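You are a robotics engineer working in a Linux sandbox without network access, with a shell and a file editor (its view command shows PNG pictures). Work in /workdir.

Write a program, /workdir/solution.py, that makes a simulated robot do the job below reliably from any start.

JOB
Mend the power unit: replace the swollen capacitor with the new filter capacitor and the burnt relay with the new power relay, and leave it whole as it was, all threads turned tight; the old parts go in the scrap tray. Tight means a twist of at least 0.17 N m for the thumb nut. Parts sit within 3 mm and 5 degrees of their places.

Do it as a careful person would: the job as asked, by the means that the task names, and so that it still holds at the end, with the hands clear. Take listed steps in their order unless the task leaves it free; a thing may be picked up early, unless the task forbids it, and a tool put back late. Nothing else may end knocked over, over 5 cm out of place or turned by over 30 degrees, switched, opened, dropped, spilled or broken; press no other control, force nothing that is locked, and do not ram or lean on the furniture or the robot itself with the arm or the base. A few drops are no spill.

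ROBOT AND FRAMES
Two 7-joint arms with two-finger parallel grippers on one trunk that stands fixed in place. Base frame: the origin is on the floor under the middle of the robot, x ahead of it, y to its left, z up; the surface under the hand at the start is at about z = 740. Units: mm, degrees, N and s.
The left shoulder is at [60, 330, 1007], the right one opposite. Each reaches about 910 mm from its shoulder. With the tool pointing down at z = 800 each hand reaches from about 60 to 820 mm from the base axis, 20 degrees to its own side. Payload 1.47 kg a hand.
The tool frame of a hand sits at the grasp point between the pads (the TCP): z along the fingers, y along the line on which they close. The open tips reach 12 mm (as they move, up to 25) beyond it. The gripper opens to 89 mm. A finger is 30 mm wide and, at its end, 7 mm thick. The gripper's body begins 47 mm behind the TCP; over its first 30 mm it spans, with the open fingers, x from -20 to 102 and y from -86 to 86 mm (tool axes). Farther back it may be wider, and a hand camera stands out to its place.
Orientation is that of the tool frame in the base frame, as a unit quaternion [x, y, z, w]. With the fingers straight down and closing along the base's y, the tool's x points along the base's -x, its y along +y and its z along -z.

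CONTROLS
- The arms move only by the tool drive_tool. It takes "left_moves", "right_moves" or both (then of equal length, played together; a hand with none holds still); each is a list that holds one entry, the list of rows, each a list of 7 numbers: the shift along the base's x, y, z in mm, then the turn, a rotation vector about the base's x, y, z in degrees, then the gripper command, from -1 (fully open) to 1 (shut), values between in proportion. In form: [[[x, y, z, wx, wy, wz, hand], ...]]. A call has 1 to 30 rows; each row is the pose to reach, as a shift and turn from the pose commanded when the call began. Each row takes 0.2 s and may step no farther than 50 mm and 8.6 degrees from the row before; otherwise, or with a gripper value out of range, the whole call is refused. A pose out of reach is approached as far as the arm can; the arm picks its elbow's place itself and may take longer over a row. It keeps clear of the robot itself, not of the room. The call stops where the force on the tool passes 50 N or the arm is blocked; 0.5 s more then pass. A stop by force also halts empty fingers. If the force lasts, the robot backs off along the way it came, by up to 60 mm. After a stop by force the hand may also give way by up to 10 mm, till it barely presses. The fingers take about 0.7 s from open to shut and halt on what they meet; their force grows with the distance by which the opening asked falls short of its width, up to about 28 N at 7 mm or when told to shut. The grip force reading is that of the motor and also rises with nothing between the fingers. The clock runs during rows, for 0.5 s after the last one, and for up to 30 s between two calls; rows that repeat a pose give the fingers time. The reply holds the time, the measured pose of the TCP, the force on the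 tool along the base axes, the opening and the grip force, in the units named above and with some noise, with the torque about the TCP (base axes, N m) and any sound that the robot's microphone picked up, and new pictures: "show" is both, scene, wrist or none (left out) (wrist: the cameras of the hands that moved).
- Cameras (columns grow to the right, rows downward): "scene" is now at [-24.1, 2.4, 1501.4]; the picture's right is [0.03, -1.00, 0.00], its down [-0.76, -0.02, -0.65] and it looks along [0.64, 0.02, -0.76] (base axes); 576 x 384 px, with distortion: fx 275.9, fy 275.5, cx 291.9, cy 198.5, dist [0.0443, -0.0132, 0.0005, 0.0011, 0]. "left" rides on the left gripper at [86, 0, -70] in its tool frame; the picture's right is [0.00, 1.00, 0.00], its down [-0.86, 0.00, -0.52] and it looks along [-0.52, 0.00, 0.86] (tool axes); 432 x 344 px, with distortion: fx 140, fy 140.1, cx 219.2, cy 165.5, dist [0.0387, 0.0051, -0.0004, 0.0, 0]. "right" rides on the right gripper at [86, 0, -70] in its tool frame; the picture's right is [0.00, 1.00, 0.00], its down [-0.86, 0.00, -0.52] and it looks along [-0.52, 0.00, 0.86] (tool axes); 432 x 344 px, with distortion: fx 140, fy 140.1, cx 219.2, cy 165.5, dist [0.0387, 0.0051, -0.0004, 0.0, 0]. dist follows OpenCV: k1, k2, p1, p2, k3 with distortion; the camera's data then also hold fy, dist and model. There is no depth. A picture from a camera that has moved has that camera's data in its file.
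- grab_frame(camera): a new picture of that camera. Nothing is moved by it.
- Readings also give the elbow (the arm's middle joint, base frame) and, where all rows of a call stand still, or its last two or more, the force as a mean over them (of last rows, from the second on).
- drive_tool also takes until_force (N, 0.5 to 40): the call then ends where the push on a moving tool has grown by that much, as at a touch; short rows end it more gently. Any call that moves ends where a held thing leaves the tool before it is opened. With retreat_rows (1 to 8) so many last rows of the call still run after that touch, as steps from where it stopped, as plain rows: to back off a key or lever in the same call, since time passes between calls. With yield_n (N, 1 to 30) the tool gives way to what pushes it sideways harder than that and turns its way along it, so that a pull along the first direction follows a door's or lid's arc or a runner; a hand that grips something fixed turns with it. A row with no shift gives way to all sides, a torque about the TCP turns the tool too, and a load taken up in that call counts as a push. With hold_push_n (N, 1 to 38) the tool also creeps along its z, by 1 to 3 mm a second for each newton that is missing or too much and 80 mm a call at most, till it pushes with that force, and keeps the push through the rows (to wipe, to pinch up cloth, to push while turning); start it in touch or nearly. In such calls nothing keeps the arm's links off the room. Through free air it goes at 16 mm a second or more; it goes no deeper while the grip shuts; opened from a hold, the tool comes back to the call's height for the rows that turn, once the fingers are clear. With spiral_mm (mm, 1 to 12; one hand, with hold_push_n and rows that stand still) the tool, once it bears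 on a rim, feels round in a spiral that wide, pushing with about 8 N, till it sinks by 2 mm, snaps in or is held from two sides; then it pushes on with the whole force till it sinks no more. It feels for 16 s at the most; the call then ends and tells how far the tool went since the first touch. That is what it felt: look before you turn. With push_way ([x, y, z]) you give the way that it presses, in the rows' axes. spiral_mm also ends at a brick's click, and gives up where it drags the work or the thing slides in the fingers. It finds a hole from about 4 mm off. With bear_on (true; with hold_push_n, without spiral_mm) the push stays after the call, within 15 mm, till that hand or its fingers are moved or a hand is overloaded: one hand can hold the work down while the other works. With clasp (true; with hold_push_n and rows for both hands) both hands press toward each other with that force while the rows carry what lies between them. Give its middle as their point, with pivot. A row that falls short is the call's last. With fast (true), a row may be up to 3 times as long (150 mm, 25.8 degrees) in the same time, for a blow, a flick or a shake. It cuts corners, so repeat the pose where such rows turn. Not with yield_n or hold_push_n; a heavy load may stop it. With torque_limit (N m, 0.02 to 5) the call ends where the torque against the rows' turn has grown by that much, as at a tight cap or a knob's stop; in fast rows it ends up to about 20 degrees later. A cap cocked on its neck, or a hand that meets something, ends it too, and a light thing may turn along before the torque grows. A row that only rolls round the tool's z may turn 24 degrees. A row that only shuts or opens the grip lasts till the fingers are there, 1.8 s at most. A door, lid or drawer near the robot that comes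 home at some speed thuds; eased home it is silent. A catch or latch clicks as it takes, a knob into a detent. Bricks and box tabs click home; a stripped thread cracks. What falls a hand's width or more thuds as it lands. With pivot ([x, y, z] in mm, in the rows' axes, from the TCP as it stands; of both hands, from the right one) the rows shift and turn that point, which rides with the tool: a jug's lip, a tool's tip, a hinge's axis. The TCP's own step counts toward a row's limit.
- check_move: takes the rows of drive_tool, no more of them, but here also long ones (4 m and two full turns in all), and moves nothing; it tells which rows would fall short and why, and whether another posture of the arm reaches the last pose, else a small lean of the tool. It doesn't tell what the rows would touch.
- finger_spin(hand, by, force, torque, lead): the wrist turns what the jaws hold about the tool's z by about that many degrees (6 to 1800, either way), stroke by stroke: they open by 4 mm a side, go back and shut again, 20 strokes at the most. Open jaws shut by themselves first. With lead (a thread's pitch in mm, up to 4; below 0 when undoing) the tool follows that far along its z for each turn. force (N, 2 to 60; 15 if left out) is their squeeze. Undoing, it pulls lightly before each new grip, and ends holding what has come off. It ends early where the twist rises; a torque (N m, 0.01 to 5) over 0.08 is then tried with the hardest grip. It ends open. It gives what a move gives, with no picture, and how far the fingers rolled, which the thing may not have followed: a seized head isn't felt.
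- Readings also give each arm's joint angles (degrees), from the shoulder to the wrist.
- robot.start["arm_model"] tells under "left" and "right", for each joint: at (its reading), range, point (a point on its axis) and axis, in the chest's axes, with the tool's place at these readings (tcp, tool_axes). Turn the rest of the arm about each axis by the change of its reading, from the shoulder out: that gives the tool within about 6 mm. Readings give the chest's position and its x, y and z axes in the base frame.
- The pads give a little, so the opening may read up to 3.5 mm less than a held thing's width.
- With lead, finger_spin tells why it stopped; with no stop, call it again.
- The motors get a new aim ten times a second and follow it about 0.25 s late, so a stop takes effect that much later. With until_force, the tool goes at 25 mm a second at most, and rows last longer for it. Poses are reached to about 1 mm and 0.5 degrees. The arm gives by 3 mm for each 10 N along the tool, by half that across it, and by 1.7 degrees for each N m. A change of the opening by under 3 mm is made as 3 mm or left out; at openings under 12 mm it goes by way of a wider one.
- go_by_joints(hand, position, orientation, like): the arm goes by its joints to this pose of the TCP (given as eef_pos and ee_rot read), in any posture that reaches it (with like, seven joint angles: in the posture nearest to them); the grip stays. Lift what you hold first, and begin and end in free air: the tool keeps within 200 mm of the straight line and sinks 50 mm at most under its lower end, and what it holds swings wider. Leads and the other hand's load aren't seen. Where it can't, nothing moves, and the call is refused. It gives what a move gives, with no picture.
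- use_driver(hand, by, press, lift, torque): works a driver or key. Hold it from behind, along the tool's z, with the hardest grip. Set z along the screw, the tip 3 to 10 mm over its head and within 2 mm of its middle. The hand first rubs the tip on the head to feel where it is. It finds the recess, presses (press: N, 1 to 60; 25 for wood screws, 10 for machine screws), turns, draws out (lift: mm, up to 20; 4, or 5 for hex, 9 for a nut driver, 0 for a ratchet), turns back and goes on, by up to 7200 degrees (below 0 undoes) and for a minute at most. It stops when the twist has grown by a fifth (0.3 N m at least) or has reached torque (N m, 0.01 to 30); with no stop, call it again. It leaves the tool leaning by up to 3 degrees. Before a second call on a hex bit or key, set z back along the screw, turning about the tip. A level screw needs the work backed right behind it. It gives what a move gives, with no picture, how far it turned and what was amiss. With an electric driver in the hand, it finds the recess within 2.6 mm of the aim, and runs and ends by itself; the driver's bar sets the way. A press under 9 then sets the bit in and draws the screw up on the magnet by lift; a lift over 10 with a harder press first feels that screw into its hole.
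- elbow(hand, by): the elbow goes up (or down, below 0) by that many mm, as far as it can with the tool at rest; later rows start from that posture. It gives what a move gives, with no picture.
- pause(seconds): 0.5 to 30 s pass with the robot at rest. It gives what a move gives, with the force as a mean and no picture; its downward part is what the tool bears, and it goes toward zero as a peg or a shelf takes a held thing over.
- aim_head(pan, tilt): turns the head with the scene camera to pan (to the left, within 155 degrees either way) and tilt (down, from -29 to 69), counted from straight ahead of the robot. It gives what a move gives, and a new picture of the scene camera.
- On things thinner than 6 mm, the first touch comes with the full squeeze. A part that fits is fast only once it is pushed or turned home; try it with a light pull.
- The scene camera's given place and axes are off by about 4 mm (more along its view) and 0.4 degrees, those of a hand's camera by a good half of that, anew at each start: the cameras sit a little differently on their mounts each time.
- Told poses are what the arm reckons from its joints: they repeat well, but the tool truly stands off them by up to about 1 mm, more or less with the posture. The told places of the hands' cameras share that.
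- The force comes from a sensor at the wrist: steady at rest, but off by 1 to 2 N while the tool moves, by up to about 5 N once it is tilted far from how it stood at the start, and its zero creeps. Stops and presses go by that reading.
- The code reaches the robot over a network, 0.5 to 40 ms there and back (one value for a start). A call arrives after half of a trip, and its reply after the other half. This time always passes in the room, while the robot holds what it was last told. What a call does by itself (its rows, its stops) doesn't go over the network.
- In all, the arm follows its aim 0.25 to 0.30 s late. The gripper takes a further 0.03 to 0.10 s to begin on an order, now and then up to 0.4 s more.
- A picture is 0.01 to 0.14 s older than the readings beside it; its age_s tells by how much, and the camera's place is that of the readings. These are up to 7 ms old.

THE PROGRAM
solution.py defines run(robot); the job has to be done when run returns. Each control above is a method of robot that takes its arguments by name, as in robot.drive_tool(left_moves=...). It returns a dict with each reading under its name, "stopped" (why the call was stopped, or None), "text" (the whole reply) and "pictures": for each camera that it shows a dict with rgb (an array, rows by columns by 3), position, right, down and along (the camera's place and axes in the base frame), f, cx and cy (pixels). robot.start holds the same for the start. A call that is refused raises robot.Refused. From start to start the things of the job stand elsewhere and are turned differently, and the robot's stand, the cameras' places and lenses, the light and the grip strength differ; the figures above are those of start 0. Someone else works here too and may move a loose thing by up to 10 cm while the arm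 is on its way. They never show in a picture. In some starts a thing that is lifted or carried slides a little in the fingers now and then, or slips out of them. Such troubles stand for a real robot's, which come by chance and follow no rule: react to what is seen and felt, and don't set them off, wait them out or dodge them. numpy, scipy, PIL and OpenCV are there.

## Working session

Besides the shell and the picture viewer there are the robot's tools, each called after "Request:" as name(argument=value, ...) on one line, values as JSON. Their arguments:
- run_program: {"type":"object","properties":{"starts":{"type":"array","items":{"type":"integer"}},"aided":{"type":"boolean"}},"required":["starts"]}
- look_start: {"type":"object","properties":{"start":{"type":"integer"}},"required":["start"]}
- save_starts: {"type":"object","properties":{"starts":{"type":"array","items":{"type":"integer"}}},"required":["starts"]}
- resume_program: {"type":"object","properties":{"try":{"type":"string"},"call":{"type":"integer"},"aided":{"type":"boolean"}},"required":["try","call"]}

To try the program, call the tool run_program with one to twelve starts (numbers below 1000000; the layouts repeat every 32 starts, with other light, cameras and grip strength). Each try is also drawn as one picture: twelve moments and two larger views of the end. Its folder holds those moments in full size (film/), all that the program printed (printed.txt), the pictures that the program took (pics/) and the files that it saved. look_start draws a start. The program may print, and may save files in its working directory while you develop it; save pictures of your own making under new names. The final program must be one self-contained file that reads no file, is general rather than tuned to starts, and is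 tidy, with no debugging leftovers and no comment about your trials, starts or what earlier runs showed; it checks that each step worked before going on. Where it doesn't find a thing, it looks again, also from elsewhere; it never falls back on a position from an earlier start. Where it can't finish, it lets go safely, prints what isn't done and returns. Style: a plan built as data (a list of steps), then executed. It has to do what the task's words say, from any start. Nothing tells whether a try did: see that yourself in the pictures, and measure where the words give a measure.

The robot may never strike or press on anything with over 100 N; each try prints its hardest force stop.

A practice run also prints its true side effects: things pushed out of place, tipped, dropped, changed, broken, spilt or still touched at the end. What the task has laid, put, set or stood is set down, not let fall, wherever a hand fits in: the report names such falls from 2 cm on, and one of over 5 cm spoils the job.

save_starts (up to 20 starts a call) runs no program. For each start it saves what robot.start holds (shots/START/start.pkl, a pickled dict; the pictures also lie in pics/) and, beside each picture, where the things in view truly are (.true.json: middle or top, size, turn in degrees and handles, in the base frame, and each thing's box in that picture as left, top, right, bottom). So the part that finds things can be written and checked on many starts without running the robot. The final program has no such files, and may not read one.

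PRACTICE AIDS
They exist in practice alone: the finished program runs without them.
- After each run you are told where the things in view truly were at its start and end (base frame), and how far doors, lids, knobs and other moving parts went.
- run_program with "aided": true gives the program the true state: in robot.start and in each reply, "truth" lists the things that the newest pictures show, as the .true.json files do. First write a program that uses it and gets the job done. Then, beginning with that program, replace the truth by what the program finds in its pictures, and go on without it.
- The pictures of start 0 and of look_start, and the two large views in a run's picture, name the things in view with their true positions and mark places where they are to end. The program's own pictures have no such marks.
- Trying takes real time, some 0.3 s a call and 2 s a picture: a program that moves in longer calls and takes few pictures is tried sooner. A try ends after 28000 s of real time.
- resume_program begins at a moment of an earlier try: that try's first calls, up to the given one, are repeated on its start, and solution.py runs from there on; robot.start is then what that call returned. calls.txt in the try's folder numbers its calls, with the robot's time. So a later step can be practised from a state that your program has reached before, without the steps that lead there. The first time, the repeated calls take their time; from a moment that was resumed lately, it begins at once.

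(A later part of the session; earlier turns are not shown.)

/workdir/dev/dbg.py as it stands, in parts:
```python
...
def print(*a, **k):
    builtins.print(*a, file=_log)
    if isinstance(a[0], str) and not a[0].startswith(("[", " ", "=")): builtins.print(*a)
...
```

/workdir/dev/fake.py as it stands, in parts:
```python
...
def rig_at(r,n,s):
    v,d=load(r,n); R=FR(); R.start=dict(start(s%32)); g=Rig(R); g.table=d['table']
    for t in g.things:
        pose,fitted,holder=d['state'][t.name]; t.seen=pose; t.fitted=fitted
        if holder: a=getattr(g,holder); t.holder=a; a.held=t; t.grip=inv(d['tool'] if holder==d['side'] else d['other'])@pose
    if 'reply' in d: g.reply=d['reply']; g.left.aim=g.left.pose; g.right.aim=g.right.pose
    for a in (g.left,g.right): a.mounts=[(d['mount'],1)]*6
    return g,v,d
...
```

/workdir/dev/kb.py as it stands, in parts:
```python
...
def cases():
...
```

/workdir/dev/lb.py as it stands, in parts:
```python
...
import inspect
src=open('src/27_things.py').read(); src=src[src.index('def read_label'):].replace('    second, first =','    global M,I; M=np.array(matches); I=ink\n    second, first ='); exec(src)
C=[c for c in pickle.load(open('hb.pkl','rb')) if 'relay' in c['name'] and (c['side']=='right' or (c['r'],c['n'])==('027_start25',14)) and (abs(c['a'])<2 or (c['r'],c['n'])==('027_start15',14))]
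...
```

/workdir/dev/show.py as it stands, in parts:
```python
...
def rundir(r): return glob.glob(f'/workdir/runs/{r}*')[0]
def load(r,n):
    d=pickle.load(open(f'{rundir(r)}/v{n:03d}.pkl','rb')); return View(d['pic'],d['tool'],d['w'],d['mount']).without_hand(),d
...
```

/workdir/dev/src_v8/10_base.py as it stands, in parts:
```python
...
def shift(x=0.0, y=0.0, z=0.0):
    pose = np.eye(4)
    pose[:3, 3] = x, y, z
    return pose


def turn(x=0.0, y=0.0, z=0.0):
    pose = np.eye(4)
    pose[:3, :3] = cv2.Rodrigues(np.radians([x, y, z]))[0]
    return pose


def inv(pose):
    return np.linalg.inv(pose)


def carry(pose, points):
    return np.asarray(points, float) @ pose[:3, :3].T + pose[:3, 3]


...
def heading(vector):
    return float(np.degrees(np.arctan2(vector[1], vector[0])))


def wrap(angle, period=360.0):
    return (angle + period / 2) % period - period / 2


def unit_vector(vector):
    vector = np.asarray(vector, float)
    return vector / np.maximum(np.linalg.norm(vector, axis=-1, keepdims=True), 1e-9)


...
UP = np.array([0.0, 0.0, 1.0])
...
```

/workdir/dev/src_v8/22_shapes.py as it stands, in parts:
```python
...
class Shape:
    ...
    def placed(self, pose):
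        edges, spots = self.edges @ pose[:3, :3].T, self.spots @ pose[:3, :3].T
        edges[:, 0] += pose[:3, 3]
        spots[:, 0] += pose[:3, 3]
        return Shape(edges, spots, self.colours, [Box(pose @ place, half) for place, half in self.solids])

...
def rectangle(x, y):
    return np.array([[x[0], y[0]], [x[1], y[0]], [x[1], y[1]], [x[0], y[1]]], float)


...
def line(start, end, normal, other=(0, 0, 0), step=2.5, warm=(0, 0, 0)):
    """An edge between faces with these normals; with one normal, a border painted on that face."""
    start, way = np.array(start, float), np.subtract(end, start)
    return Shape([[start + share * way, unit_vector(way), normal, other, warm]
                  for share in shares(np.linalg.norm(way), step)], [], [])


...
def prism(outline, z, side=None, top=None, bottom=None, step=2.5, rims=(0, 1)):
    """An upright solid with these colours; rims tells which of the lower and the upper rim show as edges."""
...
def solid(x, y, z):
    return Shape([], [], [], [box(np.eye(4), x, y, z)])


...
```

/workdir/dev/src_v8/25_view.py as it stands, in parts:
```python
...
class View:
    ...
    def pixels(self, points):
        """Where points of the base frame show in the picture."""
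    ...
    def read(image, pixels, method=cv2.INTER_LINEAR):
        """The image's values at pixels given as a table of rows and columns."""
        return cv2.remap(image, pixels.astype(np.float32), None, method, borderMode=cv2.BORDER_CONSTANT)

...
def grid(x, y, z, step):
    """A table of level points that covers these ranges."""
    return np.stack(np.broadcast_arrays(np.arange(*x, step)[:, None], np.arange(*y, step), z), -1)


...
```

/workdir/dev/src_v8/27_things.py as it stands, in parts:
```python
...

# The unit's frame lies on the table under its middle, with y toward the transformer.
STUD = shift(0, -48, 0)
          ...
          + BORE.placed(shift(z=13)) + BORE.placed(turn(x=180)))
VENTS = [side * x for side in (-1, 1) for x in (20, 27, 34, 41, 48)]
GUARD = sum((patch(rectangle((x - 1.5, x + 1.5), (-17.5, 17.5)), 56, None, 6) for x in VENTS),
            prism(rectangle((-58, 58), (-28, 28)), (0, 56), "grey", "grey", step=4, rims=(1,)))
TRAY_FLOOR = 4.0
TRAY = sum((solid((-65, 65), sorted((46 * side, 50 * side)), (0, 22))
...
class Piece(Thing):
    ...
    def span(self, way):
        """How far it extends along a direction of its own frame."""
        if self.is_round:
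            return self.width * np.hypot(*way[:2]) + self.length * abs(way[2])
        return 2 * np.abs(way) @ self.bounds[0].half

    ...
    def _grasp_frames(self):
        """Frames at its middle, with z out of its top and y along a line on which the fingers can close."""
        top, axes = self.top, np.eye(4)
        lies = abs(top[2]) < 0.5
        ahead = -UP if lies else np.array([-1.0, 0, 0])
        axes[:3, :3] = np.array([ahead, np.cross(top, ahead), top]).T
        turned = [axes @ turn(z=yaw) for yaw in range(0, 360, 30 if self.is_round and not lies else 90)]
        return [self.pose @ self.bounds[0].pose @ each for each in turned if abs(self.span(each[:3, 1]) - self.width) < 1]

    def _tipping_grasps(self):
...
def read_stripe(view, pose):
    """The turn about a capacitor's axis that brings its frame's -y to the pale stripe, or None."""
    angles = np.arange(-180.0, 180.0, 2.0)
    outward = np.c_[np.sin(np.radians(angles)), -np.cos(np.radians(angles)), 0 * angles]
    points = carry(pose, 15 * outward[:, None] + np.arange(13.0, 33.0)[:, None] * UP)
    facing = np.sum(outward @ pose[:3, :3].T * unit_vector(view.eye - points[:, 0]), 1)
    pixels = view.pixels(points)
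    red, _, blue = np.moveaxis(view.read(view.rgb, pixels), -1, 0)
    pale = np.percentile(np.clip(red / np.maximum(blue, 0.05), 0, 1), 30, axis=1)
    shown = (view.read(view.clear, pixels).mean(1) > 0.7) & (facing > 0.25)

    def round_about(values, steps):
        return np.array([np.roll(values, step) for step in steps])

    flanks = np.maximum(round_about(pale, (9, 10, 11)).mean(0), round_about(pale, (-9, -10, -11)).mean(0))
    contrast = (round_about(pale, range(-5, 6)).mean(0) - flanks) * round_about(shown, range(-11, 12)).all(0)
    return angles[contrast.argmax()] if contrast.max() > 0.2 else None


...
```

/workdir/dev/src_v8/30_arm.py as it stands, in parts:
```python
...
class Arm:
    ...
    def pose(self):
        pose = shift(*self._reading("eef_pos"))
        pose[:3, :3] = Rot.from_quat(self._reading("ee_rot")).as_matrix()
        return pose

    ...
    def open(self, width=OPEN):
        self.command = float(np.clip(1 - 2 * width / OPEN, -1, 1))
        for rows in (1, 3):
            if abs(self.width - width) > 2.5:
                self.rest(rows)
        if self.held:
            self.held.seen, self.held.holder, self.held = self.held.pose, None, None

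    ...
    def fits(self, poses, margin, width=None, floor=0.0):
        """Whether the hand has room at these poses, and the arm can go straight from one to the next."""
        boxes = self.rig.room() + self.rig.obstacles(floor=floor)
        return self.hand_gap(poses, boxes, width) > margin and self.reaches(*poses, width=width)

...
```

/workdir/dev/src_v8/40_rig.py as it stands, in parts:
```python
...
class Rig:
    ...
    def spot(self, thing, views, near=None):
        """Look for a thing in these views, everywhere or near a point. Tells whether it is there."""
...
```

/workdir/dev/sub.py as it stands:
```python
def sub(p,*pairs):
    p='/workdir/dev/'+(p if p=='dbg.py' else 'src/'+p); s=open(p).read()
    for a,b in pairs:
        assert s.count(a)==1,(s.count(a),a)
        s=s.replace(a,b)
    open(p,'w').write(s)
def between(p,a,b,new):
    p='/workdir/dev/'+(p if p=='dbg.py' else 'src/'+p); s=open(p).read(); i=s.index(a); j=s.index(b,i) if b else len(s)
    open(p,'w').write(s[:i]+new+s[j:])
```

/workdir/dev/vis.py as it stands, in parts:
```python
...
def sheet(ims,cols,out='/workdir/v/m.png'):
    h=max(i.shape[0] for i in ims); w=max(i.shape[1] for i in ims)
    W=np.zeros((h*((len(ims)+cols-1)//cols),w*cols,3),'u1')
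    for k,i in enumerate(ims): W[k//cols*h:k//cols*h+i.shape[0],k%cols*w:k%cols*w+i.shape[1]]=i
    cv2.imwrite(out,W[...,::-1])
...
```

View /workdir/v/m.png

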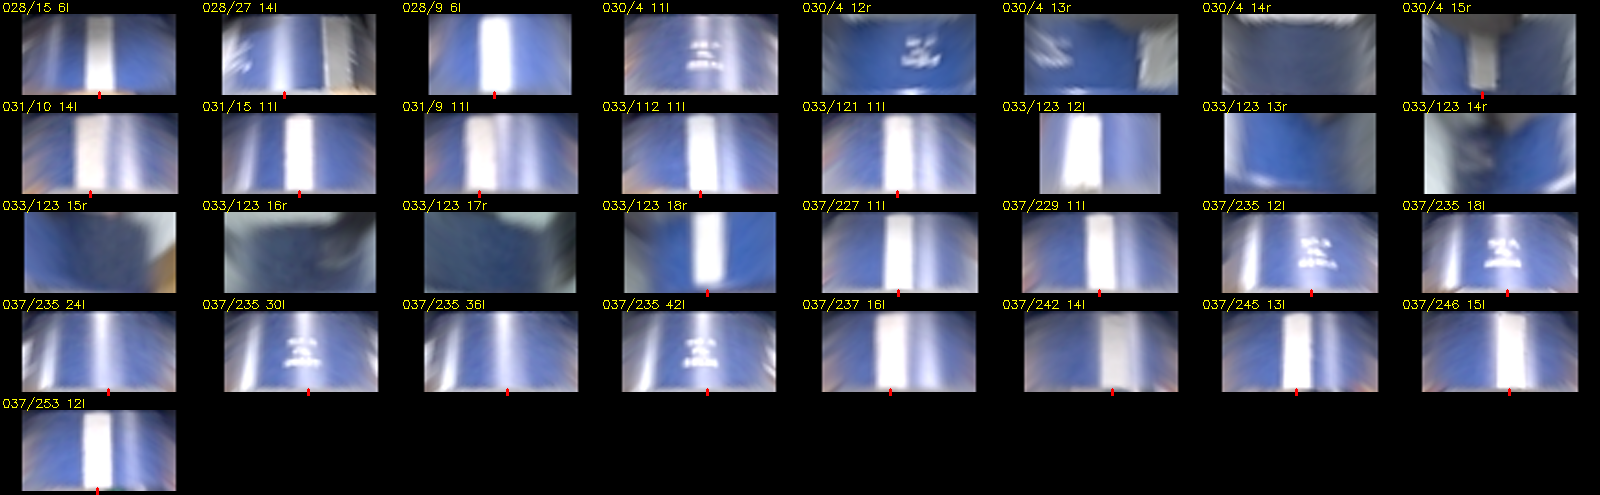

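```bash
cd /workdir/dev; cat > kb2.py <<'E'
from kb import *
import matplotlib
E
python3 -c "import matplotlib" 2>&1 | tail -1
cat > kb2.py <<'E'
from kb import *
for r,n,ok,ang in cases():
    v,d=load(r,n); pose=pickle.load(open(f'{rundir(r)}/f{n:03d}_filter_.pkl','rb'))[1]
    angles=np.arange(-180.,180,2); out=np.c_[np.sin(np.radians(angles)),-np.cos(np.radians(angles)),0*angles]
    pts=carry(pose,15*out[:,None]+np.arange(13.,33.)[:,None]*UP); facing=np.sum(out@pose[:3,:3].T*unit_vector(v.eye-pts[:,0]),1)
    px=v.pixels(pts); im=v.read(v.rgb,px); pale=np.percentile(im[...,0]/np.maximum(im[...,2],.05),30,axis=1)
    shown=(v.read(v.clear,px).mean(1)>.7)&(facing>.25)
    core=np.array([np.roll(pale*shown,k) for k in range(-4,5)]).min(0); k=np.array([np.roll(pale*shown,k) for k in range(-6,7)]).mean(0).argmax()
    print(r[:3],r[9:],n,d['side'][0],ok,'%4.0f'%ang,'%4.0f'%angles[k],'core %.2f'%core.max(),' '.join('%3d'%(100*pale[(k+j)%180]) if shown[(k+j)%180] else '  .' for j in range(-12,13,1)))
E
python3 kb2.py
```

```text
ModuleNotFoundError: No module named 'matplotlib'
028 15 6 l True   -0    0 core 0.93  32  33  35  40  47  65  80  89  94  97  99  99  99  99  98  97  93  87  76  61  47  41  37  35  34
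028 27 14 l True  -45    4 core 0.94  39  40  41  46  56  76  89  93  97  99 100  99  99  98  97  96  94  90  86  82  80  80   .   .   .
028 9 6 l True    0    0 core 0.89  34  35  37  45  54  68  78  85  89  91  93  94  94  94  94  93  90  86  81  74  66  57  52  48  46
030 4 11 l False    0   96 core 0.75  71  72  72  71  70  70  69  71  73  76  79  82  83  84  83  81  79  75  70  66  62  59  58  57  57
030 4 12 r False    0   68 core 0.30  26  26  27  28  28  29  29  29  29  30  30  30  31  30  30  30  30  30  30  29  28  27  26  25  24
030 4 13 r False    0  158 core 0.64  25  26  26  27  28  29  30  31  34  43  63  75  83  88  91  93  96  97  97   .   .   .   .   .   .
030 4 14 r False    0  -80 core 0.60  49  49  50  51  53  54  54  56  57  59  60  61  63  65  67  69  72  74  76   .   .   .   .   .   .
030 4 15 r True  167  168 core 0.92  36  36  36  41  54  70  81  89  94  99 101 102 102 101  99  96  92  85  74  59  48  46  45  45  44
031 10 14 l True   -1    0 core 1.02  39  38  41  45  64  80  92 101 104 107 107 107 107 106 105 104 101  97  92  84  78  74  71  73  75
031 15 11 l True   -0    0 core 0.98  35  37  39  44  54  72  85  93  98 101 103 103 103 103 102 101  97  92  83  72  62  56  52  47  44
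031 9 11 l True    1    2 core 1.01  41  42  48  57  70  82  90  96 100 103 105 106 106 106 105 103 101  97  92  85  80  76  74  71  69
033 112 11 l True   -0    2 core 0.90  37  39  41  47  61  74  84  89  93  94  96  96  96  95  94  92  89  85  78  72  70  69  68  67  66
033 121 11 l True   -2    0 core 0.97  39  40  44  51  65  79  89  95  99 101 102 102 101 102 101  99  96  92  85  79  75  74  75  76  78
033 123 12 l False   -0   10 core 0.70   .   .   .   .   .   . 104 104 103 103 101  98  92  83  69  53  49  47  46  47  49   .   .   .   .
033 123 13 r False   -0   98 core 0.48  28  30  32  33  35  36  38  40  42  45  47  50  53  56  60  63  67  70  73   .   .   .   .   .   .
033 123 14 r False   -0 -100 core 0.67   .   .   .   .   .   .  87  86  85  83  80  77  74  70  67  67  66  64  62  62  61  60  59  57  54
033 123 15 r False   -0  158 core 0.51  48  48  48  48  48  47  46  46  47  48  51  54  59  64  70  76  81  85  89   .   .   .   .   .   .
033 123 16 r False   -0 -160 core 0.56   .   .   .   .   .   .  73  71  69  66  63  60  58  56  54  52  50  49  48  48  48  47  47  47  47
033 123 17 r False   -0 -142 core 0.54  33  34  36  38  40  41  43  45  47  50  53  56  60  63  65  67  68  70  70   .   .   .   .   .   .
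033 123 18 r True    8    8 core 0.94  25  26  29  37  51  68  80  89  95  98 100 101 102 102 100  98  94  88  80  68  54  40  32  28  26
037 227 11 l True   -1    0 core 0.94  36  37  39  44  55  72  84  93  96  98  99 100 100  99  98  97  93  89  81  74  71  72  73  74  74
037 229 11 l True    1    2 core 0.97  37  37  40  46  62  76  88  95 100 101 102 103 103 103 102 100  97  91  82  75  70  70  70  70  70
037 235 12 l True  103   50 core 0.74   .   .   .   .   .   .  80  84  86  87  87  87  86  82  74  64  54  48  43  40  38  38  38  38  39
037 235 18 l True  -74 -126 core 0.73   .   .   .   .   .   .  74  73  73  76  78  80  82  82  79  73  65  54  48  41  40  38  37  37  38
037 235 24 l True -107 -110 core 0.71  38  40  43  47  52  57  62  68  73  76  78  78  78  77  75  73  70  67  64  61  57  53  49  47  45
037 235 30 l True   84   80 core 0.72  40  44  46  50  55  58  63  67  72  75  77  78  78  78  78  76  72  69  66  63  59  55  51  48  46
037 235 36 l True -179  178 core 0.71  38  41  45  49  53  57  62  67  72  75  78  79  78  77  75  73  70  67  64  61  58  54  50  47  45
037 235 42 l True -114 -116 core 0.71  43  46  49  54  59  63  67  71  74  77  78  78  78  77  76  73  70  67  64  60  56  52  48  46  45
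037 237 16 l True    0    2 core 0.99  39  42  49  61  75  86  94  99 102 104 106 106 105 105 104 102  98  93  87  79  72  69  69  70  72
037 242 14 l True    1    2 core 0.96  45  48  51  55  65  77  88  95  98 100 100 100 101 100  99  98  95  93  89  86  83  81  77  73  68
037 245 13 l True   -0    0 core 0.98  35  37  39  43  54  71  86  95  99 102 103 104 104 104 103 101  97  90  77  63  50  50  52  56  62
037 246 15 l True    0    0 core 1.00  46  50  56  63  70  80  89  95  99 102 104 104 104 104 103 102  99  96  92  86  80  74  68  62  56
037 253 12 l True   -0    0 core 0.96  35  36  38  42  48  65  80  91  96 100 101 101 101 101 101 100  96  91  80  63  50  45  45  48  51
```

```bash
cd /workdir/dev; cat sub.py; cat > e.py <<'E'
from sub import *
sub('27_things.py',('''    """The turn about a capacitor's axis that brings its frame's -y to the pale stripe, or None."""
''','''    """The turn about a capacitor's axis that brings its frame's -y to the white stripe, or None.

    A highlight on the sleeve is pale as well, but it stays bluish and fades out slowly on both sides.
    """
'''),
('''    flanks = np.maximum(round_about(pale, (9, 10, 11)).mean(0), round_about(pale, (-9, -10, -11)).mean(0))
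    contrast = (round_about(pale, range(-5, 6)).mean(0) - flanks) * round_about(shown, range(-11, 12)).all(0)
    return angles[contrast.argmax()] if contrast.max() > 0.2 else None
''','''    band = round_about(pale, range(-4, 5)).min(0)
    steep, gentle = np.sort([round_about(pale, side * np.arange(8, 11)).mean(0) for side in (-1, 1)], 0)
    stripe = (band > 0.85) & (band - steep > 0.27) & (band - gentle > 0.08) & round_about(shown, range(-10, 11)).all(0)
    return angles[np.argmax(stripe * round_about(pale, range(-6, 7)).mean(0))] if stripe.any() else None
'''),
('''        return [self.pose @ self.bounds[0].pose @ each for each in turned if abs(self.span(each[:3, 1]) - self.width) < 1]
''','''        middle = self.pose @ self.bounds[0].pose
        return [middle @ each for each in turned if abs(self.span(each[:3, 1]) - self.width) < 1]
'''))
E
PYTHONPATH=. python3 e.py; cat > kb3.py <<'E'
from kb import *
for r,n,ok,ang in cases():
    v,d=load(r,n); pose=pickle.load(open(f'{rundir(r)}/f{n:03d}_filter_.pkl','rb'))[1]
    print(r[:3],r[9:],n,d['side'][0],ok,'%4.0f'%ang,read_stripe(v,pose),end=' | ')
E
head -12 show.py; python3 kb3.py
```

```text
def sub(p,*pairs):
    p='/workdir/dev/'+(p if p=='dbg.py' else 'src/'+p); s=open(p).read()
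    for a,b in pairs:
        assert s.count(a)==1,(s.count(a),a)
        s=s.replace(a,b)
    open(p,'w').write(s)
def between(p,a,b,new):
    p='/workdir/dev/'+(p if p=='dbg.py' else 'src/'+p); s=open(p).read(); i=s.index(a); j=s.index(b,i) if b else len(s)
    open(p,'w').write(s[:i]+new+s[j:])
# usage: show.py run n[:size] ...   draws saved views with the fits made in them
from vis import *
SH={'power_u':UNIT,'scrap_t':TRAY,'poster':POSTER,'thumb_n':NUT,'guard':GUARD,'swollen':OLD_CAPACITOR,'burnt_r':OLD_RELAY,'filter_':CAPACITOR,'power_r':RELAY}
def rundir(r): return glob.glob(f'/workdir/runs/{r}*')[0]
def load(r,n):
    d=pickle.load(open(f'{rundir(r)}/v{n:03d}.pkl','rb')); return View(d['pic'],d['tool'],d['w'],d['mount']).without_hand(),d
if __name__=='__main__':
    ims=[]; r=None
    for a in sys.argv[1:]:
        if '_' in a: r=a; continue
        p=a.split(':'); n=int(p[0]); v,d=load(r,n)
        items=[(SH[f.split('/')[-1][5:-4]],pickle.load(open(f,'rb'))[1]) for f in sorted(glob.glob(f'{rundir(r)}/f{n:03d}_*'))]
028 15 6 l True   -0 0.0 | 028 27 14 l True  -45 2.0 | 028 9 6 l True    0 0.0 | 030 4 11 l False    0 None | 030 4 12 r False    0 None | 030 4 13 r False    0 None | 030 4 14 r False    0 None | 030 4 15 r True  167 168.0 | 031 10 14 l True   -1 0.0 | 031 15 11 l True   -0 0.0 | 031 9 11 l True    1 2.0 | 033 112 11 l True   -0 2.0 | 033 121 11 l True   -2 0.0 | 033 123 12 l False   -0 None | 033 123 13 r False   -0 None | 033 123 14 r False   -0 None | 033 123 15 r False   -0 None | 033 123 16 r False   -0 None | 033 123 17 r False   -0 None | 033 123 18 r True    8 8.0 | 037 227 11 l True   -1 0.0 | 037 229 11 l True    1 2.0 | 037 235 12 l True  103 None | 037 235 18 l True  -74 None | 037 235 24 l True -107 None | 037 235 30 l True   84 None |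 037 235 36 l True -179 None | 037 235 42 l True -114 None | 037 237 16 l True    0 2.0 | 037 242 14 l True    1 2.0 | 037 245 13 l True   -0 0.0 | 037 246 15 l True    0 0.0 | 037 253 12 l True   -0 0.0 | 
```

```bash
cd /workdir; sed -n 1,60p runs/037_start235/log.txt | cut -c1-220; ls runs/037_start235 | head -30; cat runs/037_start235/printed.txt | tail -30 | cut -c1-250
```

```text
== find the unit, the tray and the new parts [0 0s]
   mount left [ 4.5  1.1 -0. ] 0.96
   mount right [-0.   1.4  2.1] 0.92
[9 13s] v2 spot power unit at [662.2  79.4 784.7] yaw -90.7 tilt 0 ERR [-2.8 -0.6 -0.3] yaw -0.7 (tilt 0) [0.86, 0.41] 0.4s
[9 13s] v2 spot scrap tray at [ 680.9 -100.1  751. ] yaw 167.7 tilt 0 ERR [-3.1 -1.1 -0. ] yaw 179.7 (tilt 0) [1.44, 1.43, 0.93] 0.3s
[9 13s] v2 spot poster at [826.9 -64.1 751.1] yaw -77.6 tilt 0 [1.3, 1.05, 0.81] 1.0s
[9 13s] v2 spot filter capacitor at [484.3 243.4 754.3] yaw 87.4 tilt 90 ERR [ 0.3 -0.6 -0.7] yaw -89.6 (tilt 90) [1.4, 1.38, 1.28] 2.3s
[9 13s] v2 spot power relay at [718.8 230.3 752.8] yaw 44.1 tilt 90 ERR [-2.2  0.3 -0.2] yaw -6.9 (tilt 90) [1.05, 1.04, 1.04] 1.5s
   real 24s
== take the thumb nut off [9 13s]
   mount left [ 4.5  1.1 -0.2] 0.94
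[16 29s] v3 spot power unit at [664.2  79.5 785.2] yaw -90.3 tilt 0 ERR [-0.8 -0.5  0.2] yaw -0.3 (tilt 0) [1.23, 1.22, 1.21] 0.6s
[21 36s] shut left 22.4 grip 28.6 [-0.4  2.   0.3]
   room [40.0, -340.0]
[41 124s] finger_spin {'fingers rolled': -670.0, 'strokes': 4} it has come off its thread and is still held z 861.6 w 21.6
   carried in 2 calls: least x over edge 85, top 31
   feel set_down short 18.1
   real 132s
== take the guard off [49 140s]
   mount left [ 4.5  1.1 -0.2] 0.90
[54 147s] v4 spot power unit at [664.6  79.7 785.3] yaw -90.4 tilt 0 ERR [-0.4 -0.3  0.3] yaw -0.4 (tilt 0) [0.99, 0.99, 0.98] 0.6s
[59 154s] shut left 56.0 grip 28.1 [-0.3  0.2  0.6]
[62 162s] drive_tool {} stopped in row 11 (left hand): the held thing left the tool; the commanded pose is now the measured one z 860.2 w 0.0
take the guard off: the guard slipped out of the left hand
   mount left [ 4.5  1.1 -0.2] 0.91
[69 168s] v5 spot guard at [ 613.1 -105.7  773.2] yaw -34.5 tilt 179 ERR [ 23.1 -11.7   5.2] yaw 157.5 (tilt 180) [1.52, 1.52, 1.52] 7.3s
   real 36s
== pull the swollen capacitor [69 168s]
   mount right [-0.1  1.4  2.1] 0.80
[80 194s] v6 spot power unit at [665.7  79.6 784.5] yaw -90.2 tilt 0 ERR [ 0.7 -0.4 -0.5] yaw -0.2 (tilt 0) [1.48, 1.48, 1.48] 0.8s
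[85 200s] shut right 30.0 grip 28.1 [0.8 0.8 0.5]
[87 204s] drive_tool {'heard': 'pop'} None z 835.8 w 30.0
   real 27s
== put the swollen capacitor in the scrap tray [87 204s]
   carried in 8 calls: least x over edge 250, top 64
[97 214s] v7 held swollen capacitor moved [-1.2 -0.   1.2] [ 0.  1. -0.] ERR [-0.8  0.3  1.2] yaw -0.4 (tilt 0)
[97 214s] v7 spot scrap tray at [ 689.1 -100.   751.8] yaw 168.3 tilt 0 ERR [2.1 0.  0.8] yaw -179.7 (tilt 0) [1.48, 1.48, 1.45] 0.3s
   feel set_down short 14.2
   mount right [-0.1  1.4  2.1] 0.95
[107 226s] v8 spot scrap tray at [ 689.9 -100.7  750.8] yaw 167.8 tilt 0 ERR [ 2.9 -0.7 -0.2] yaw 179.8 (tilt 0) [1.61, 1.52, 1.5] 0.3s
   tray 0 87 True
   real 25s
== plug in the filter capacitor [107 226s]
   mount left [ 4.5  1.1 -0.1] 0.88
[121 244s] v9 spot filter capacitor at [484.5 243.4 754.2] yaw 86.8 tilt 90 ERR [ 0.5 -0.6 -0.8] yaw -90.2 (tilt 90) [1.68, 1.66, 1.55] 1.4s
   traced at [484.8 243.6 753.5] yaw 86.8 tilt 90 ERR [ 0.8 -0.4 -1.5] yaw -90.2 (tilt 90)
[128 253s] v10 spot filter capacitor at [484.3 244.7 754.9] yaw 86.2 tilt 90 ERR [ 0.3  0.7 -0.1] yaw -90.8 (tilt 90) [1.46, 1.42, 1.34] 1.5s
   traced at [484.2 243.7 753.5] yaw 86.3 tilt 90 ERR [ 0.2 -0.3 -1.5] yaw -90.7 (tilt 90)
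[132 260s] shut left 29.1 grip 27.3 [-0.3  0.8  2.2]
[135 262s] v11 held filter capacitor moved [-0.1 -0.1 -1.4] [-0.   1.   0.1] ERR [0.1 0.1 0.2] yaw -89.6 (tilt 90)
   pick left ('use', array([ -0.1,   0.1, -93.7]))
[139 270s] v12 held filter capacitor moved [-0. -0. -0.] [0. 0. 0.] ERR [-0.6 -0.3  0.3] yaw -96.1 (tilt 54)
   key True 102.8
[145 280s] v13 held filter capacitor moved [ 0.4 -0.2 -0.3] [0.  0.2 0.1] ERR [-0.2 -0.5  0.1] yaw -96.2 (tilt 54)
[149 284s] shut right 30.0 grip 27.7 [ 0.6 -0.3 -0.1]
   carried in 8 calls: least x over edge 100, top 89
[167 306s] v14 held filter capacitor moved [ 0.5 -0.   0.8] [ 0.  -0.2  0. ] ERR [0.6 0.4 0.7] yaw -97.4 (tilt 1)
[167 306s] v14 spot power unit at [665.   78.6 784.7] yaw -91.5 tilt 0 ERR [ 1.  -0.4 -0.3] yaw -0.5 (tilt 0) [1.12, 1.11, 1.11] 0.4s
   sockets [0. 0. 0.]
   [170 311s] touch [ 0.  0. 10.] xyh [ 0.7 -1.1  7.8] rot [0.1 0.1 9.9] F [ 0.1 -2.1  1.1] T [-80.  20.  10.] ([695.0, 29.0, 799.0], 16.0, 0)
calls.txt
f002_filter_.pkl
f002_poster.pkl
f002_power_r.pkl
f002_power_u.pkl
f002_scrap_t.pkl
f003_power_u.pkl
f004_power_u.pkl
f005_guard.pkl
f006_power_u.pkl
f007_scrap_t.pkl
f007_swollen.pkl
f008_scrap_t.pkl
f009_filter_.pkl
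f010_filter_.pkl
f011_filter_.pkl
f012_filter_.pkl
f013_filter_.pkl
f014_filter_.pkl
f014_power_u.pkl
f015_filter_.pkl
f016_filter_.pkl
f017_filter_.pkl
f018_filter_.pkl
f019_filter_.pkl
f020_filter_.pkl
f020_power_u.pkl
f021_filter_.pkl
f022_filter_.pkl
f023_filter_.pkl
take the guard off: the guard slipped out of the left hand
plug in the filter capacitor: the filter capacitor didn't snap home
plug in the filter capacitor: the filter capacitor didn't snap home
plug in the filter capacitor: the filter capacitor didn't snap home
plug in the filter capacitor: the filter capacitor didn't snap home
plug in the filter capacitor: the filter capacitor didn't snap home
plug in the filter capacitor: the filter capacitor didn't snap home
Can't plug in the filter capacitor: 6 attempts went wrong.
Not done: plug in the filter capacitor; pull the burnt relay; put the burnt relay in the scrap tray; plug in the power relay; put the guard back; screw the thumb nut tight; take the hands clear
```

```bash
cd /workdir; python3 dev/show.py 037_start235 4 5 8; sed -n 55,72p runs/037_start235/calls.txt | cut -c1-200; ls runs/037_start235 | grep -v '^[fv]0'
```

```text
55 148.4 s drive_tool
56 149.1 s drive_tool
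57 151.3 s drive_tool
58 152.8 s drive_tool
59 153.7 s drive_tool
60 155.3 s drive_tool
61 157.4 s drive_tool
62 162.1 s drive_tool
63 163.1 s drive_tool
64 164.0 s drive_tool
65 165.4 s drive_tool
66 166.8 s drive_tool
67 167.7 s drive_tool
68 168.4 s drive_tool
69 168.5 s grab_frame
70 177.9 s go_by_joints
71 179.8 s go_by_joints
72 181.8 s go_by_joints
calls.txt
film
film.png
log.txt
pics
printed.txt
solution.py
step00.pkl
step01.pkl
step02.pkl
step03.pkl
step04.pkl
step05.pkl
trouble062.pkl
trouble198.pkl
trouble290.pkl
trouble391.pkl
trouble489.pkl
trouble587.pkl
trouble685.pkl
trouble687.pkl
trouble695.pkl
trouble696.pkl
```

View /workdir/v/m.png

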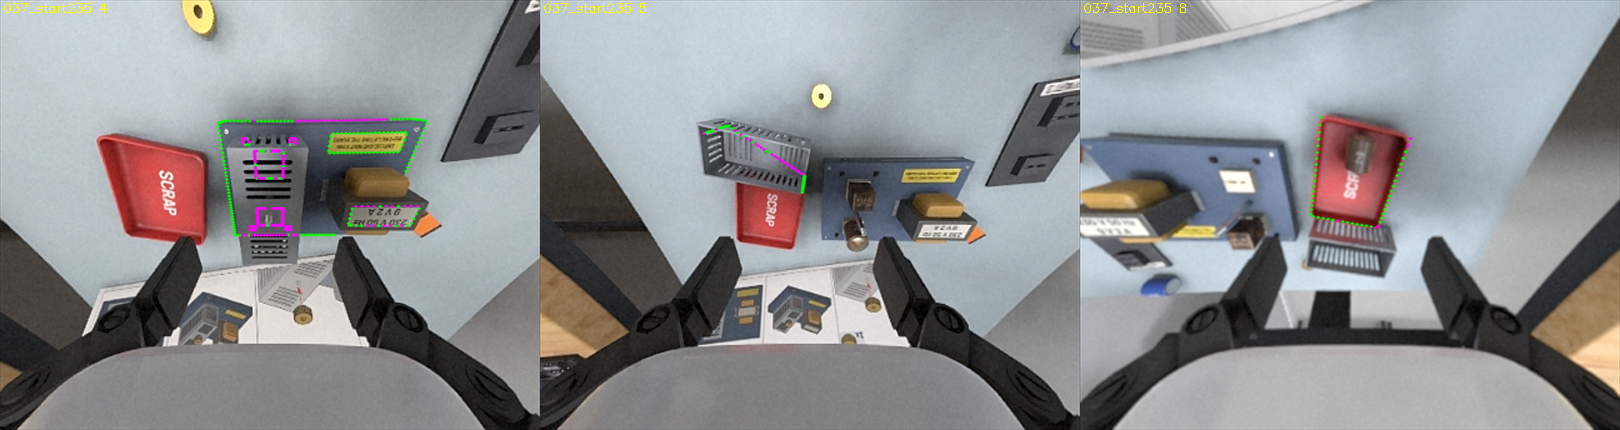

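```bash
cd /workdir/dev; cat > g1.py <<'E'
from fake import *
import re
ims=[]
def unroll(v,pose,kind):
    if kind=='top': P=grid((-66,66),(-34,34),56,0.25)
    else:
        G=grid((-66,66),(-6,62),0,0.25)
        P={'-y':np.dstack([G[...,0],G[...,2]-28,G[...,1]]),'+y':np.dstack([G[...,0],G[...,2]+28,G[...,1]]),'-x':np.dstack([G[...,2]-58,G[...,0],G[...,1]]),'+x':np.dstack([G[...,2]+58,G[...,0],G[...,1]])}[kind]
    im=v.read(v.rgb,v.pixels(carry(pose,P)),cv2.INTER_CUBIC).transpose(1,0,2)[::-1]
    im=(np.clip(im*.9,0,1)**.7*255).astype('u1').copy()
    for x in range(-60,61,10): cv2.line(im,(int((x+66)*4),0),(int((x+66)*4),6),(255,0,0),1)
    for z in range(0,61,10): cv2.line(im,(0,int((62-z)*4)),(6,int((62-z)*4)),(255,0,0),1)
    return im
best={}
for d in sorted(glob.glob('/workdir/runs/03[37]_*')):
    r=d.split('/')[-1]
    for f in sorted(glob.glob(d+'/v*.pkl')):
        D=pickle.load(open(f,'rb')); pose,fitted,holder=D['state']['guard']
        if pose is None or holder or pose[2,2]<.9: continue
        cam=D['tool']@D['mount']; e=carry(inv(pose),cam[:3,3])
        for k,(c,n) in {'-y':((0,-28,28),(0,-1,0)),'+y':((0,28,28),(0,1,0)),'-x':((-58,0,28),(-1,0,0)),'+x':((58,0,28),(1,0,0)),'top':((0,0,56),(0,0,1))}.items():
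            w=e-c; s=w@np.array(n)/np.linalg.norm(w)**2
            l=carry(inv(cam),carry(pose,c))
            if l[2]>0 and abs(l[0]/l[2])<1.1 and -1<l[1]/l[2]<.3: best.setdefault(k,[]).append((s,r,int(f[-7:-4]),pose))
for k in best:
    for s,r,n,pose in sorted(best[k],key=lambda t:-t[0])[:2]:
        im=unroll(load(r,n)[0],pose,k); cv2.putText(im,f'{k} {r} {n}',(10,22),0,.5,(255,255,0)); ims.append(im)
sheet(ims,3)
E
python3 g1.py
```

```text
(no output)
```

View /workdir/v/m.png

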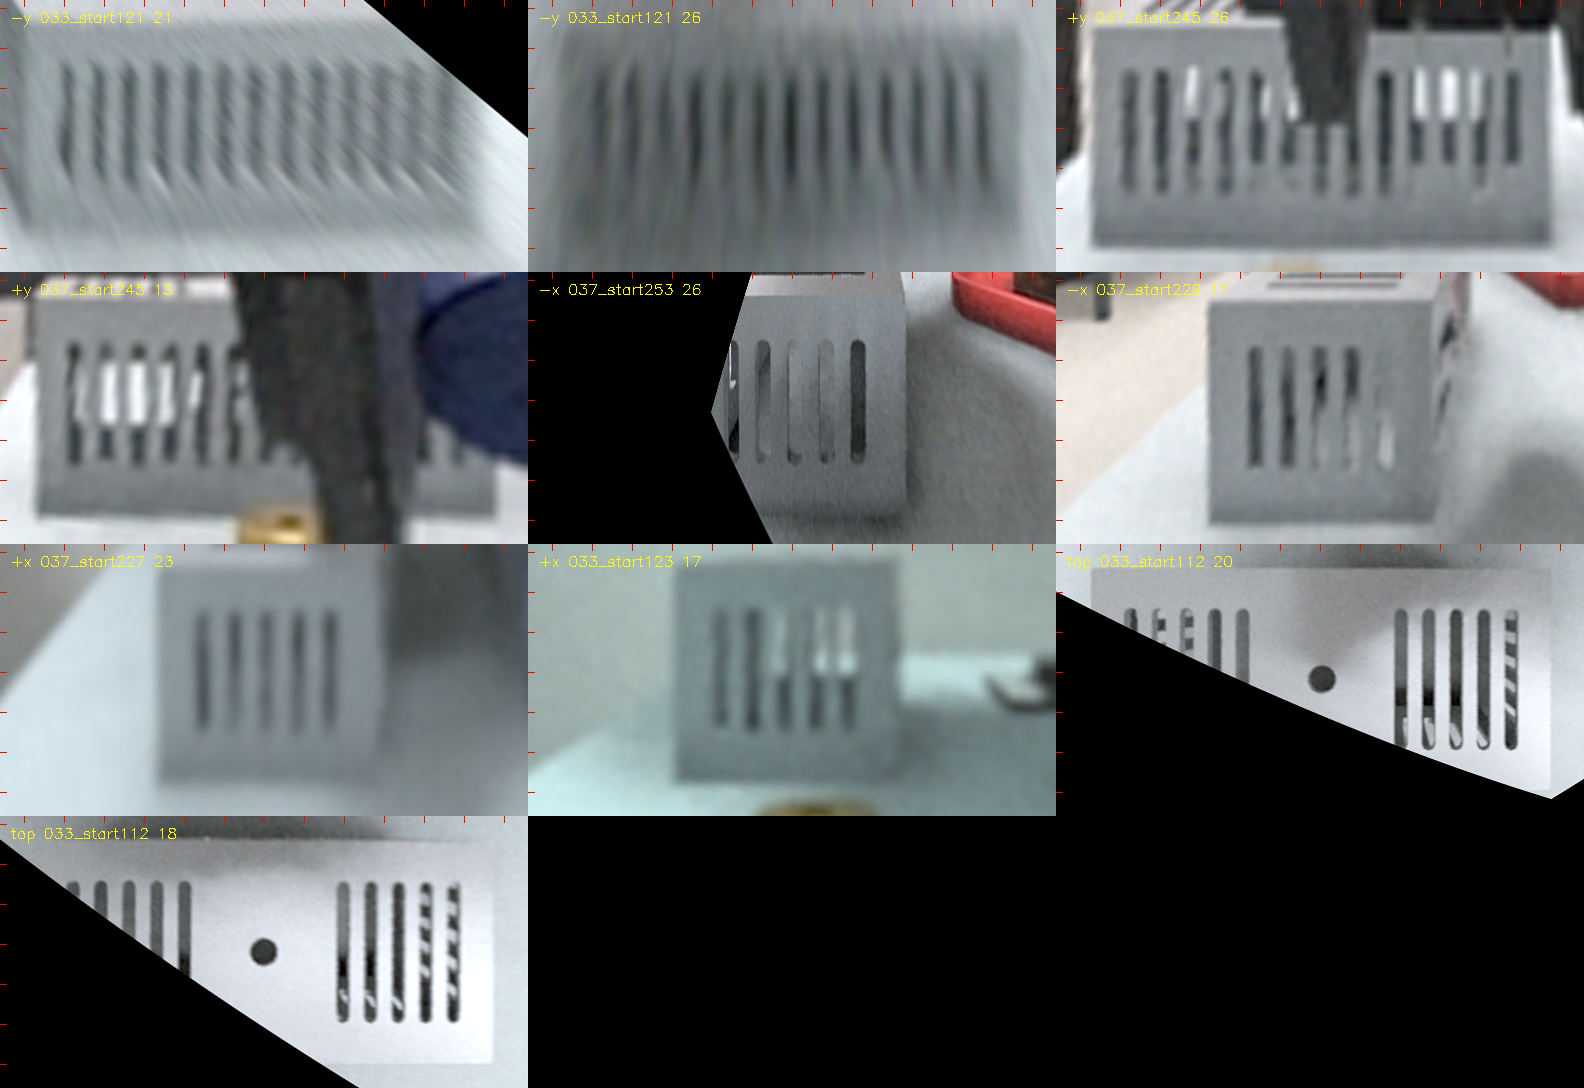

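```bash
cd /workdir/dev; cat > e.py <<'E'
from sub import *
between('27_things.py','VENTS = [','TRAY_FLOOR','''GUARD = sum((vented_wall(range(-reach, reach + 1, 8), 31, half).placed(turn(z=yaw) @ shift(0, -out, 29.5) @ turn(x=90))
             for yaw, out, half, reach in ((0, 28, 58, 48), (90, 58, 28, 16), (180, 28, 58, 48), (270, 58, 28, 16))),
            vented_wall([side * x for side in (-1, 1) for x in range(20, 49, 7)], 35, 58).placed(shift(z=56))
            + prism(rectangle((-58, 58), (-28, 28)), (0, 56), "grey", "grey", "grey", step=4))
''')
sub('27_things.py',('''# The unit's frame lies on''','''def vented_wall(slots, length, half):
    """A wall of the guard, with its outside at z = 0. Its slots count only where they are seen fairly square on."""
    borders = (line((x + side, -length / 2, z), (x + side, length / 2, z), normal, normal / 2, step=7)
               for x in slots for side in (-1.6, 1.6) for z, normal in ((0, UP), (-1.5, -UP)))
    return sum(borders, solid((-half, half), (-28, 27), (-1.8, 0)))


# The unit's frame lies on'''))
E
PYTHONPATH=. python3 e.py; head -20 vis.py; cat > gb.py <<'E'
import os; os.environ["OMP_NUM_THREADS"]=os.environ["OPENBLAS_NUM_THREADS"]="1"
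from fake import *
import re,time
def cases(pat):
    for d in sorted(glob.glob('/workdir/runs/'+pat)):
        r=d.split('/')[-1]
        for f in sorted(glob.glob(d+'/v*.pkl')):
            D=pickle.load(open(f,'rb')); pose,fitted,holder=D['state']['guard']; t=D['truth'].get('vented guard')
            if not t or holder or fitted: continue
            cam=D['tool']@D['mount']; l=carry(inv(cam),t['centre'])
            if l[2]>0 and abs(l[0]/l[2])<.7 and -.9<l[1]/l[2]<.15 and l[2]<420: yield r,int(f[-7:-4]),t,l
if __name__=="__main__":
  for r,n,t,l in cases(sys.argv[1]):
    g,v,d=rig_at(r,n,int(r.split('start')[1])); G=g.pieces['guard']; old=G.seen if G.seen is not None else G.place
    fell=sys.argv[2]=='1'
    if fell: G.seen=None; G.fell=True
    G.recalled=old; t0=time.time(); fits=[]
    S=g._settle
    def rec(*a,**k): x=S(*a,**k); fits.append(x); return x
    g._settle=rec
    ok=g.spot(G,[v],np.array(t['centre']))
    cls={}
    for p,s in fits:
        k='up' if p[2,2]>.7 else 'dn' if p[2,2]<-.7 else 'end' if abs(p[2,0])>.7 else 'side'; cls[k]=max(cls.get(k,0),round(s,2))
    print(r[:3],r[9:],n,'d%3.0f'%l[2],'tilt',t['tilt'],ok and (np.round(G.middle-t['centre'],1),'yaw %.1f'%wrap(heading(G.pose[:3,0])-90-t['yaw'],180),'tilt %.0f'%np.degrees(np.arccos(np.clip(G.pose[2,2],-1,1)))),{k:float(x) for k,x in cls.items()},'%.0fs'%(time.time()-t0),flush=True)
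E
(python3 gb.py '037_start2[23]*' 1 > /tmp/a.txt &  python3 gb.py '037_start2[45]*' 1 > /tmp/b.txt; wait); cat /tmp/a.txt /tmp/b.txt
```

```text
# dev helpers: load the program's source and draw fits
import sys,glob,pickle,numpy as np,cv2
sys.path.insert(0,'/workdir/dev')
from truth import *
for f in sorted(glob.glob('/workdir/dev/src/*.py')): exec(compile(open(f).read(),f,'exec'))
np.set_printoptions(precision=2,suppress=True,linewidth=200)
def tool_of(st,side):
    T=shift(*st[side+'_eef_pos']); T[:3,:3]=Rot.from_quat(st[side+'_ee_rot']).as_matrix(); return T
def start_view(s,side,mount=None):
    st=start(s); return View(st['pictures'][side],tool_of(st,side),st[side+'_width'],NOMINAL_MOUNT if mount is None else mount)
def draw(view,items,size=70,sc=5,centre=None,text='',gamma=0.8,mask=False,image=None):
    """items: (shape,pose[,colour])"""
    c=view.pixels(carry(items[0][1],items[0][0].middle)) if centre is None else np.array(centre,float)
    w,h=(size,size) if np.isscalar(size) else size
    o=np.round(c-[w/2,h/2])
    M=np.array([[sc,0,-o[0]*sc+(sc-1)/2],[0,sc,-o[1]*sc+(sc-1)/2]])
    src=view.rgb if image is None else image
    if mask: src=src*(0.6+0.4*view.clear[...,None])+0.25*(1-view.clear[...,None])*[0,1,0]
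    im=cv2.warpAffine((np.clip(src*0.8,0,1)**gamma*255).astype('u1'),M,(int(w*sc),int(h*sc)),flags=cv2.INTER_CUBIC)
    for it in items:
037 227 11 d100 tilt 0 (array([31.7, 46.1, 31.7]), 'yaw 14.8', 'tilt 90') {'up': 0.52, 'dn': 0.5, 'side': 0.8, 'end': 0.97} 5s
037 227 12 d253 tilt 0 (array([ -1.4, -45.6,  30.5]), 'yaw 76.6', 'tilt 90') {'up': 0.74, 'dn': 0.72, 'side': 0.88, 'end': 0.93} 8s
037 227 21 d 98 tilt 0 (array([37.7, 32.8, 29.7]), 'yaw -64.9', 'tilt 91') {'up': 0.51, 'dn': 0.48, 'side': 0.52, 'end': 1.25} 4s
037 227 22 d250 tilt 0 (array([ -1. , -46.8,  30.4]), 'yaw -10.1', 'tilt 90') {'up': 0.84, 'dn': 0.84, 'side': 0.9, 'end': 0.94} 7s
037 227 23 d251 tilt 0 (array([ 24.4, -28. ,  26.6]), 'yaw -20.9', 'tilt 90') {'up': 0.61, 'dn': 0.59, 'side': 0.98, 'end': 0.95} 7s
037 227 25 d250 tilt 0 (array([ -3.1, -42.5,  30.6]), 'yaw 21.9', 'tilt 90') {'up': 0.78, 'dn': 0.77, 'side': 0.93, 'end': 0.96} 8s
037 227 27 d214 tilt 0 (array([-47. ,  25.5,   0.9]), 'yaw 29.6', 'tilt 180') {'up': 1.11, 'dn': 1.13, 'side': 1.13, 'end': 1.13} 5s
037 227 28 d172 tilt 0 (array([-26.6,  49.6,   0.9]), 'yaw 32.6', 'tilt 0') {'up': 1.04, 'dn': 1.03, 'side': 1.04, 'end': 0.97} 5s
037 229 11 d209 tilt 0 (array([ -0.2, -53.6,   4.6]), 'yaw 4.7', 'tilt 90') {'up': 0.8, 'dn': 0.82, 'side': 0.97, 'end': 0.75} 6s
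037 229 12 d159 tilt 0 (array([64.7, -5.5,  0.2]), 'yaw 0.2', 'tilt 90') {'up': 0.97, 'dn': 0.86, 'side': 0.97, 'end': 0.88} 5s
037 229 21 d207 tilt 0 (array([ 33.2, 111.6,   0.7]), 'yaw -23.4', 'tilt 180') {'up': 0.85, 'dn': 0.87, 'side': 0.86, 'end': 0.71} 6s
037 229 22 d157 tilt 0 (array([64.3, -7.7,  0.2]), 'yaw 0.3', 'tilt 90') {'up': 0.97, 'dn': 0.87, 'side': 0.97, 'end': 0.9} 6s
037 229 24 d214 tilt 0 (array([-45. ,  -5.2,  31.1]), 'yaw 68.9', 'tilt 90') {'up': 1.15, 'dn': 1.13, 'side': 1.17, 'end': 1.19} 5s
037 229 25 d174 tilt 0 (array([-14.1,  42.5,   0.9]), 'yaw 28.8', 'tilt 90') {'up': 1.03, 'dn': 1.08, 'side': 1.12, 'end': 0.91} 5s
037 235 5 d223 tilt 180 (array([-18. ,  18.5,   0.3]), 'yaw 20.6', 'tilt 90') {'up': 1.13, 'dn': 1.13, 'side': 1.34, 'end': 1.15} 6s
037 237 8 d153 tilt 0 (array([-3.6, 23.6, -0.1]), 'yaw 0.7', 'tilt 0') {'up': 0.89, 'dn': 0.82, 'side': 0.78, 'end': 0.66} 6s
037 237 9 d193 tilt 0 (array([ -57.1, -116.1,    0.4]), 'yaw 20.2', 'tilt 90') {'up': 0.94, 'dn': 0.94, 'side': 0.94, 'end': 0.64} 7s
037 237 20 d144 tilt 0 (array([ 0.3,  0.6, -1.4]), 'yaw 0.6', 'tilt 0') {'up': 1.35, 'dn': 0.83, 'side': 0.81, 'end': 0.67} 6s
037 237 21 d194 tilt 0 (array([ -57.1, -116.1,    0.6]), 'yaw 17.9', 'tilt 90') {'up': 0.95, 'dn': 0.95, 'side': 0.95, 'end': 0.61} 6s
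037 237 28 d208 tilt 0 (array([-34.9,  -1.5,  34.6]), 'yaw 12.2', 'tilt 90') {'up': 1.1, 'dn': 1.1, 'side': 1.15, 'end': 1.15} 6s
037 237 29 d166 tilt 0 (array([-12.5,  -3.9,   0.5]), 'yaw 0.5', 'tilt 90') {'up': 1.11, 'dn': 1.03, 'side': 1.15, 'end': 0.9} 6s
037 242 34 d214 tilt 0 (array([-0.6,  0.1, -0.1]), 'yaw 0.0', 'tilt 0') {'up': 1.77, 'dn': 1.25, 'side': 1.41, 'end': 1.08} 6s
037 242 35 d171 tilt 0 (array([-1. , 48.8,  0.7]), 'yaw 33.9', 'tilt 90') {'up': 1.05, 'dn': 1.04, 'side': 1.11, 'end': 0.92} 7s
037 242 36 d237 tilt 0 (array([-1.1, -8.1,  0.2]), 'yaw 0.6', 'tilt 0') {'up': 1.52, 'dn': 1.26, 'side': 1.37, 'end': 1.09} 5s
037 242 37 d214 tilt 0 (array([-0.9, -0.3,  0.1]), 'yaw 0.3', 'tilt 0') {'up': 1.82, 'dn': 1.25, 'side': 1.29, 'end': 1.08} 5s
037 242 38 d167 tilt 0 (array([10.6, 30.3,  5. ]), 'yaw 20.5', 'tilt 90') {'up': 1.08, 'dn': 1.07, 'side': 1.16, 'end': 0.99} 6s
037 245 26 d274 tilt 0 (array([1. , 1.7, 0.6]), 'yaw 0.0', 'tilt 180') {'up': 1.58, 'dn': 1.59, 'side': 1.41, 'end': 0.88} 7s
037 245 29 d212 tilt 0 (array([-67.9,  -0.2,   1. ]), 'yaw 0.5', 'tilt 0') {'up': 1.32, 'dn': 1.13, 'side': 1.15, 'end': 1.25} 6s
037 245 30 d170 tilt 0 (array([-61.2,   7.6,   1.2]), 'yaw 0.2', 'tilt 0') {'up': 1.2, 'dn': 1.14, 'side': 1.14, 'end': 1.06} 6s
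037 246 27 d213 tilt 0 (array([-21.6,   0.7,   0.7]), 'yaw -87.3', 'tilt 90') {'up': 1.07, 'dn': 1.05, 'side': 1.13, 'end': 1.13} 4s
037 246 28 d171 tilt 0 (array([-58.6,   4.2,  30.4]), 'yaw 88.3', 'tilt 90') {'up': 1.03, 'dn': 1.03, 'side': 1.06, 'end': 1.07} 5s
037 253 25 d202 tilt 0 (array([35.2, 44. ,  0.2]), 'yaw 0.2', 'tilt 90') {'up': 0.94, 'dn': 0.84, 'side': 0.96, 'end': 0.83} 7s
037 253 40 d236 tilt 0 (array([14.7, 41.3,  4.8]), 'yaw -32.3', 'tilt 90') {'up': 1.06, 'dn': 1.08, 'side': 1.14, 'end': 1.06} 7s
037 253 41 d168 tilt 0 (array([-1.7,  0. ,  4.5]), 'yaw 53.7', 'tilt 0') {'up': 1.04, 'dn': 0.99, 'side': 1.03, 'end': 0.93} 7s
```

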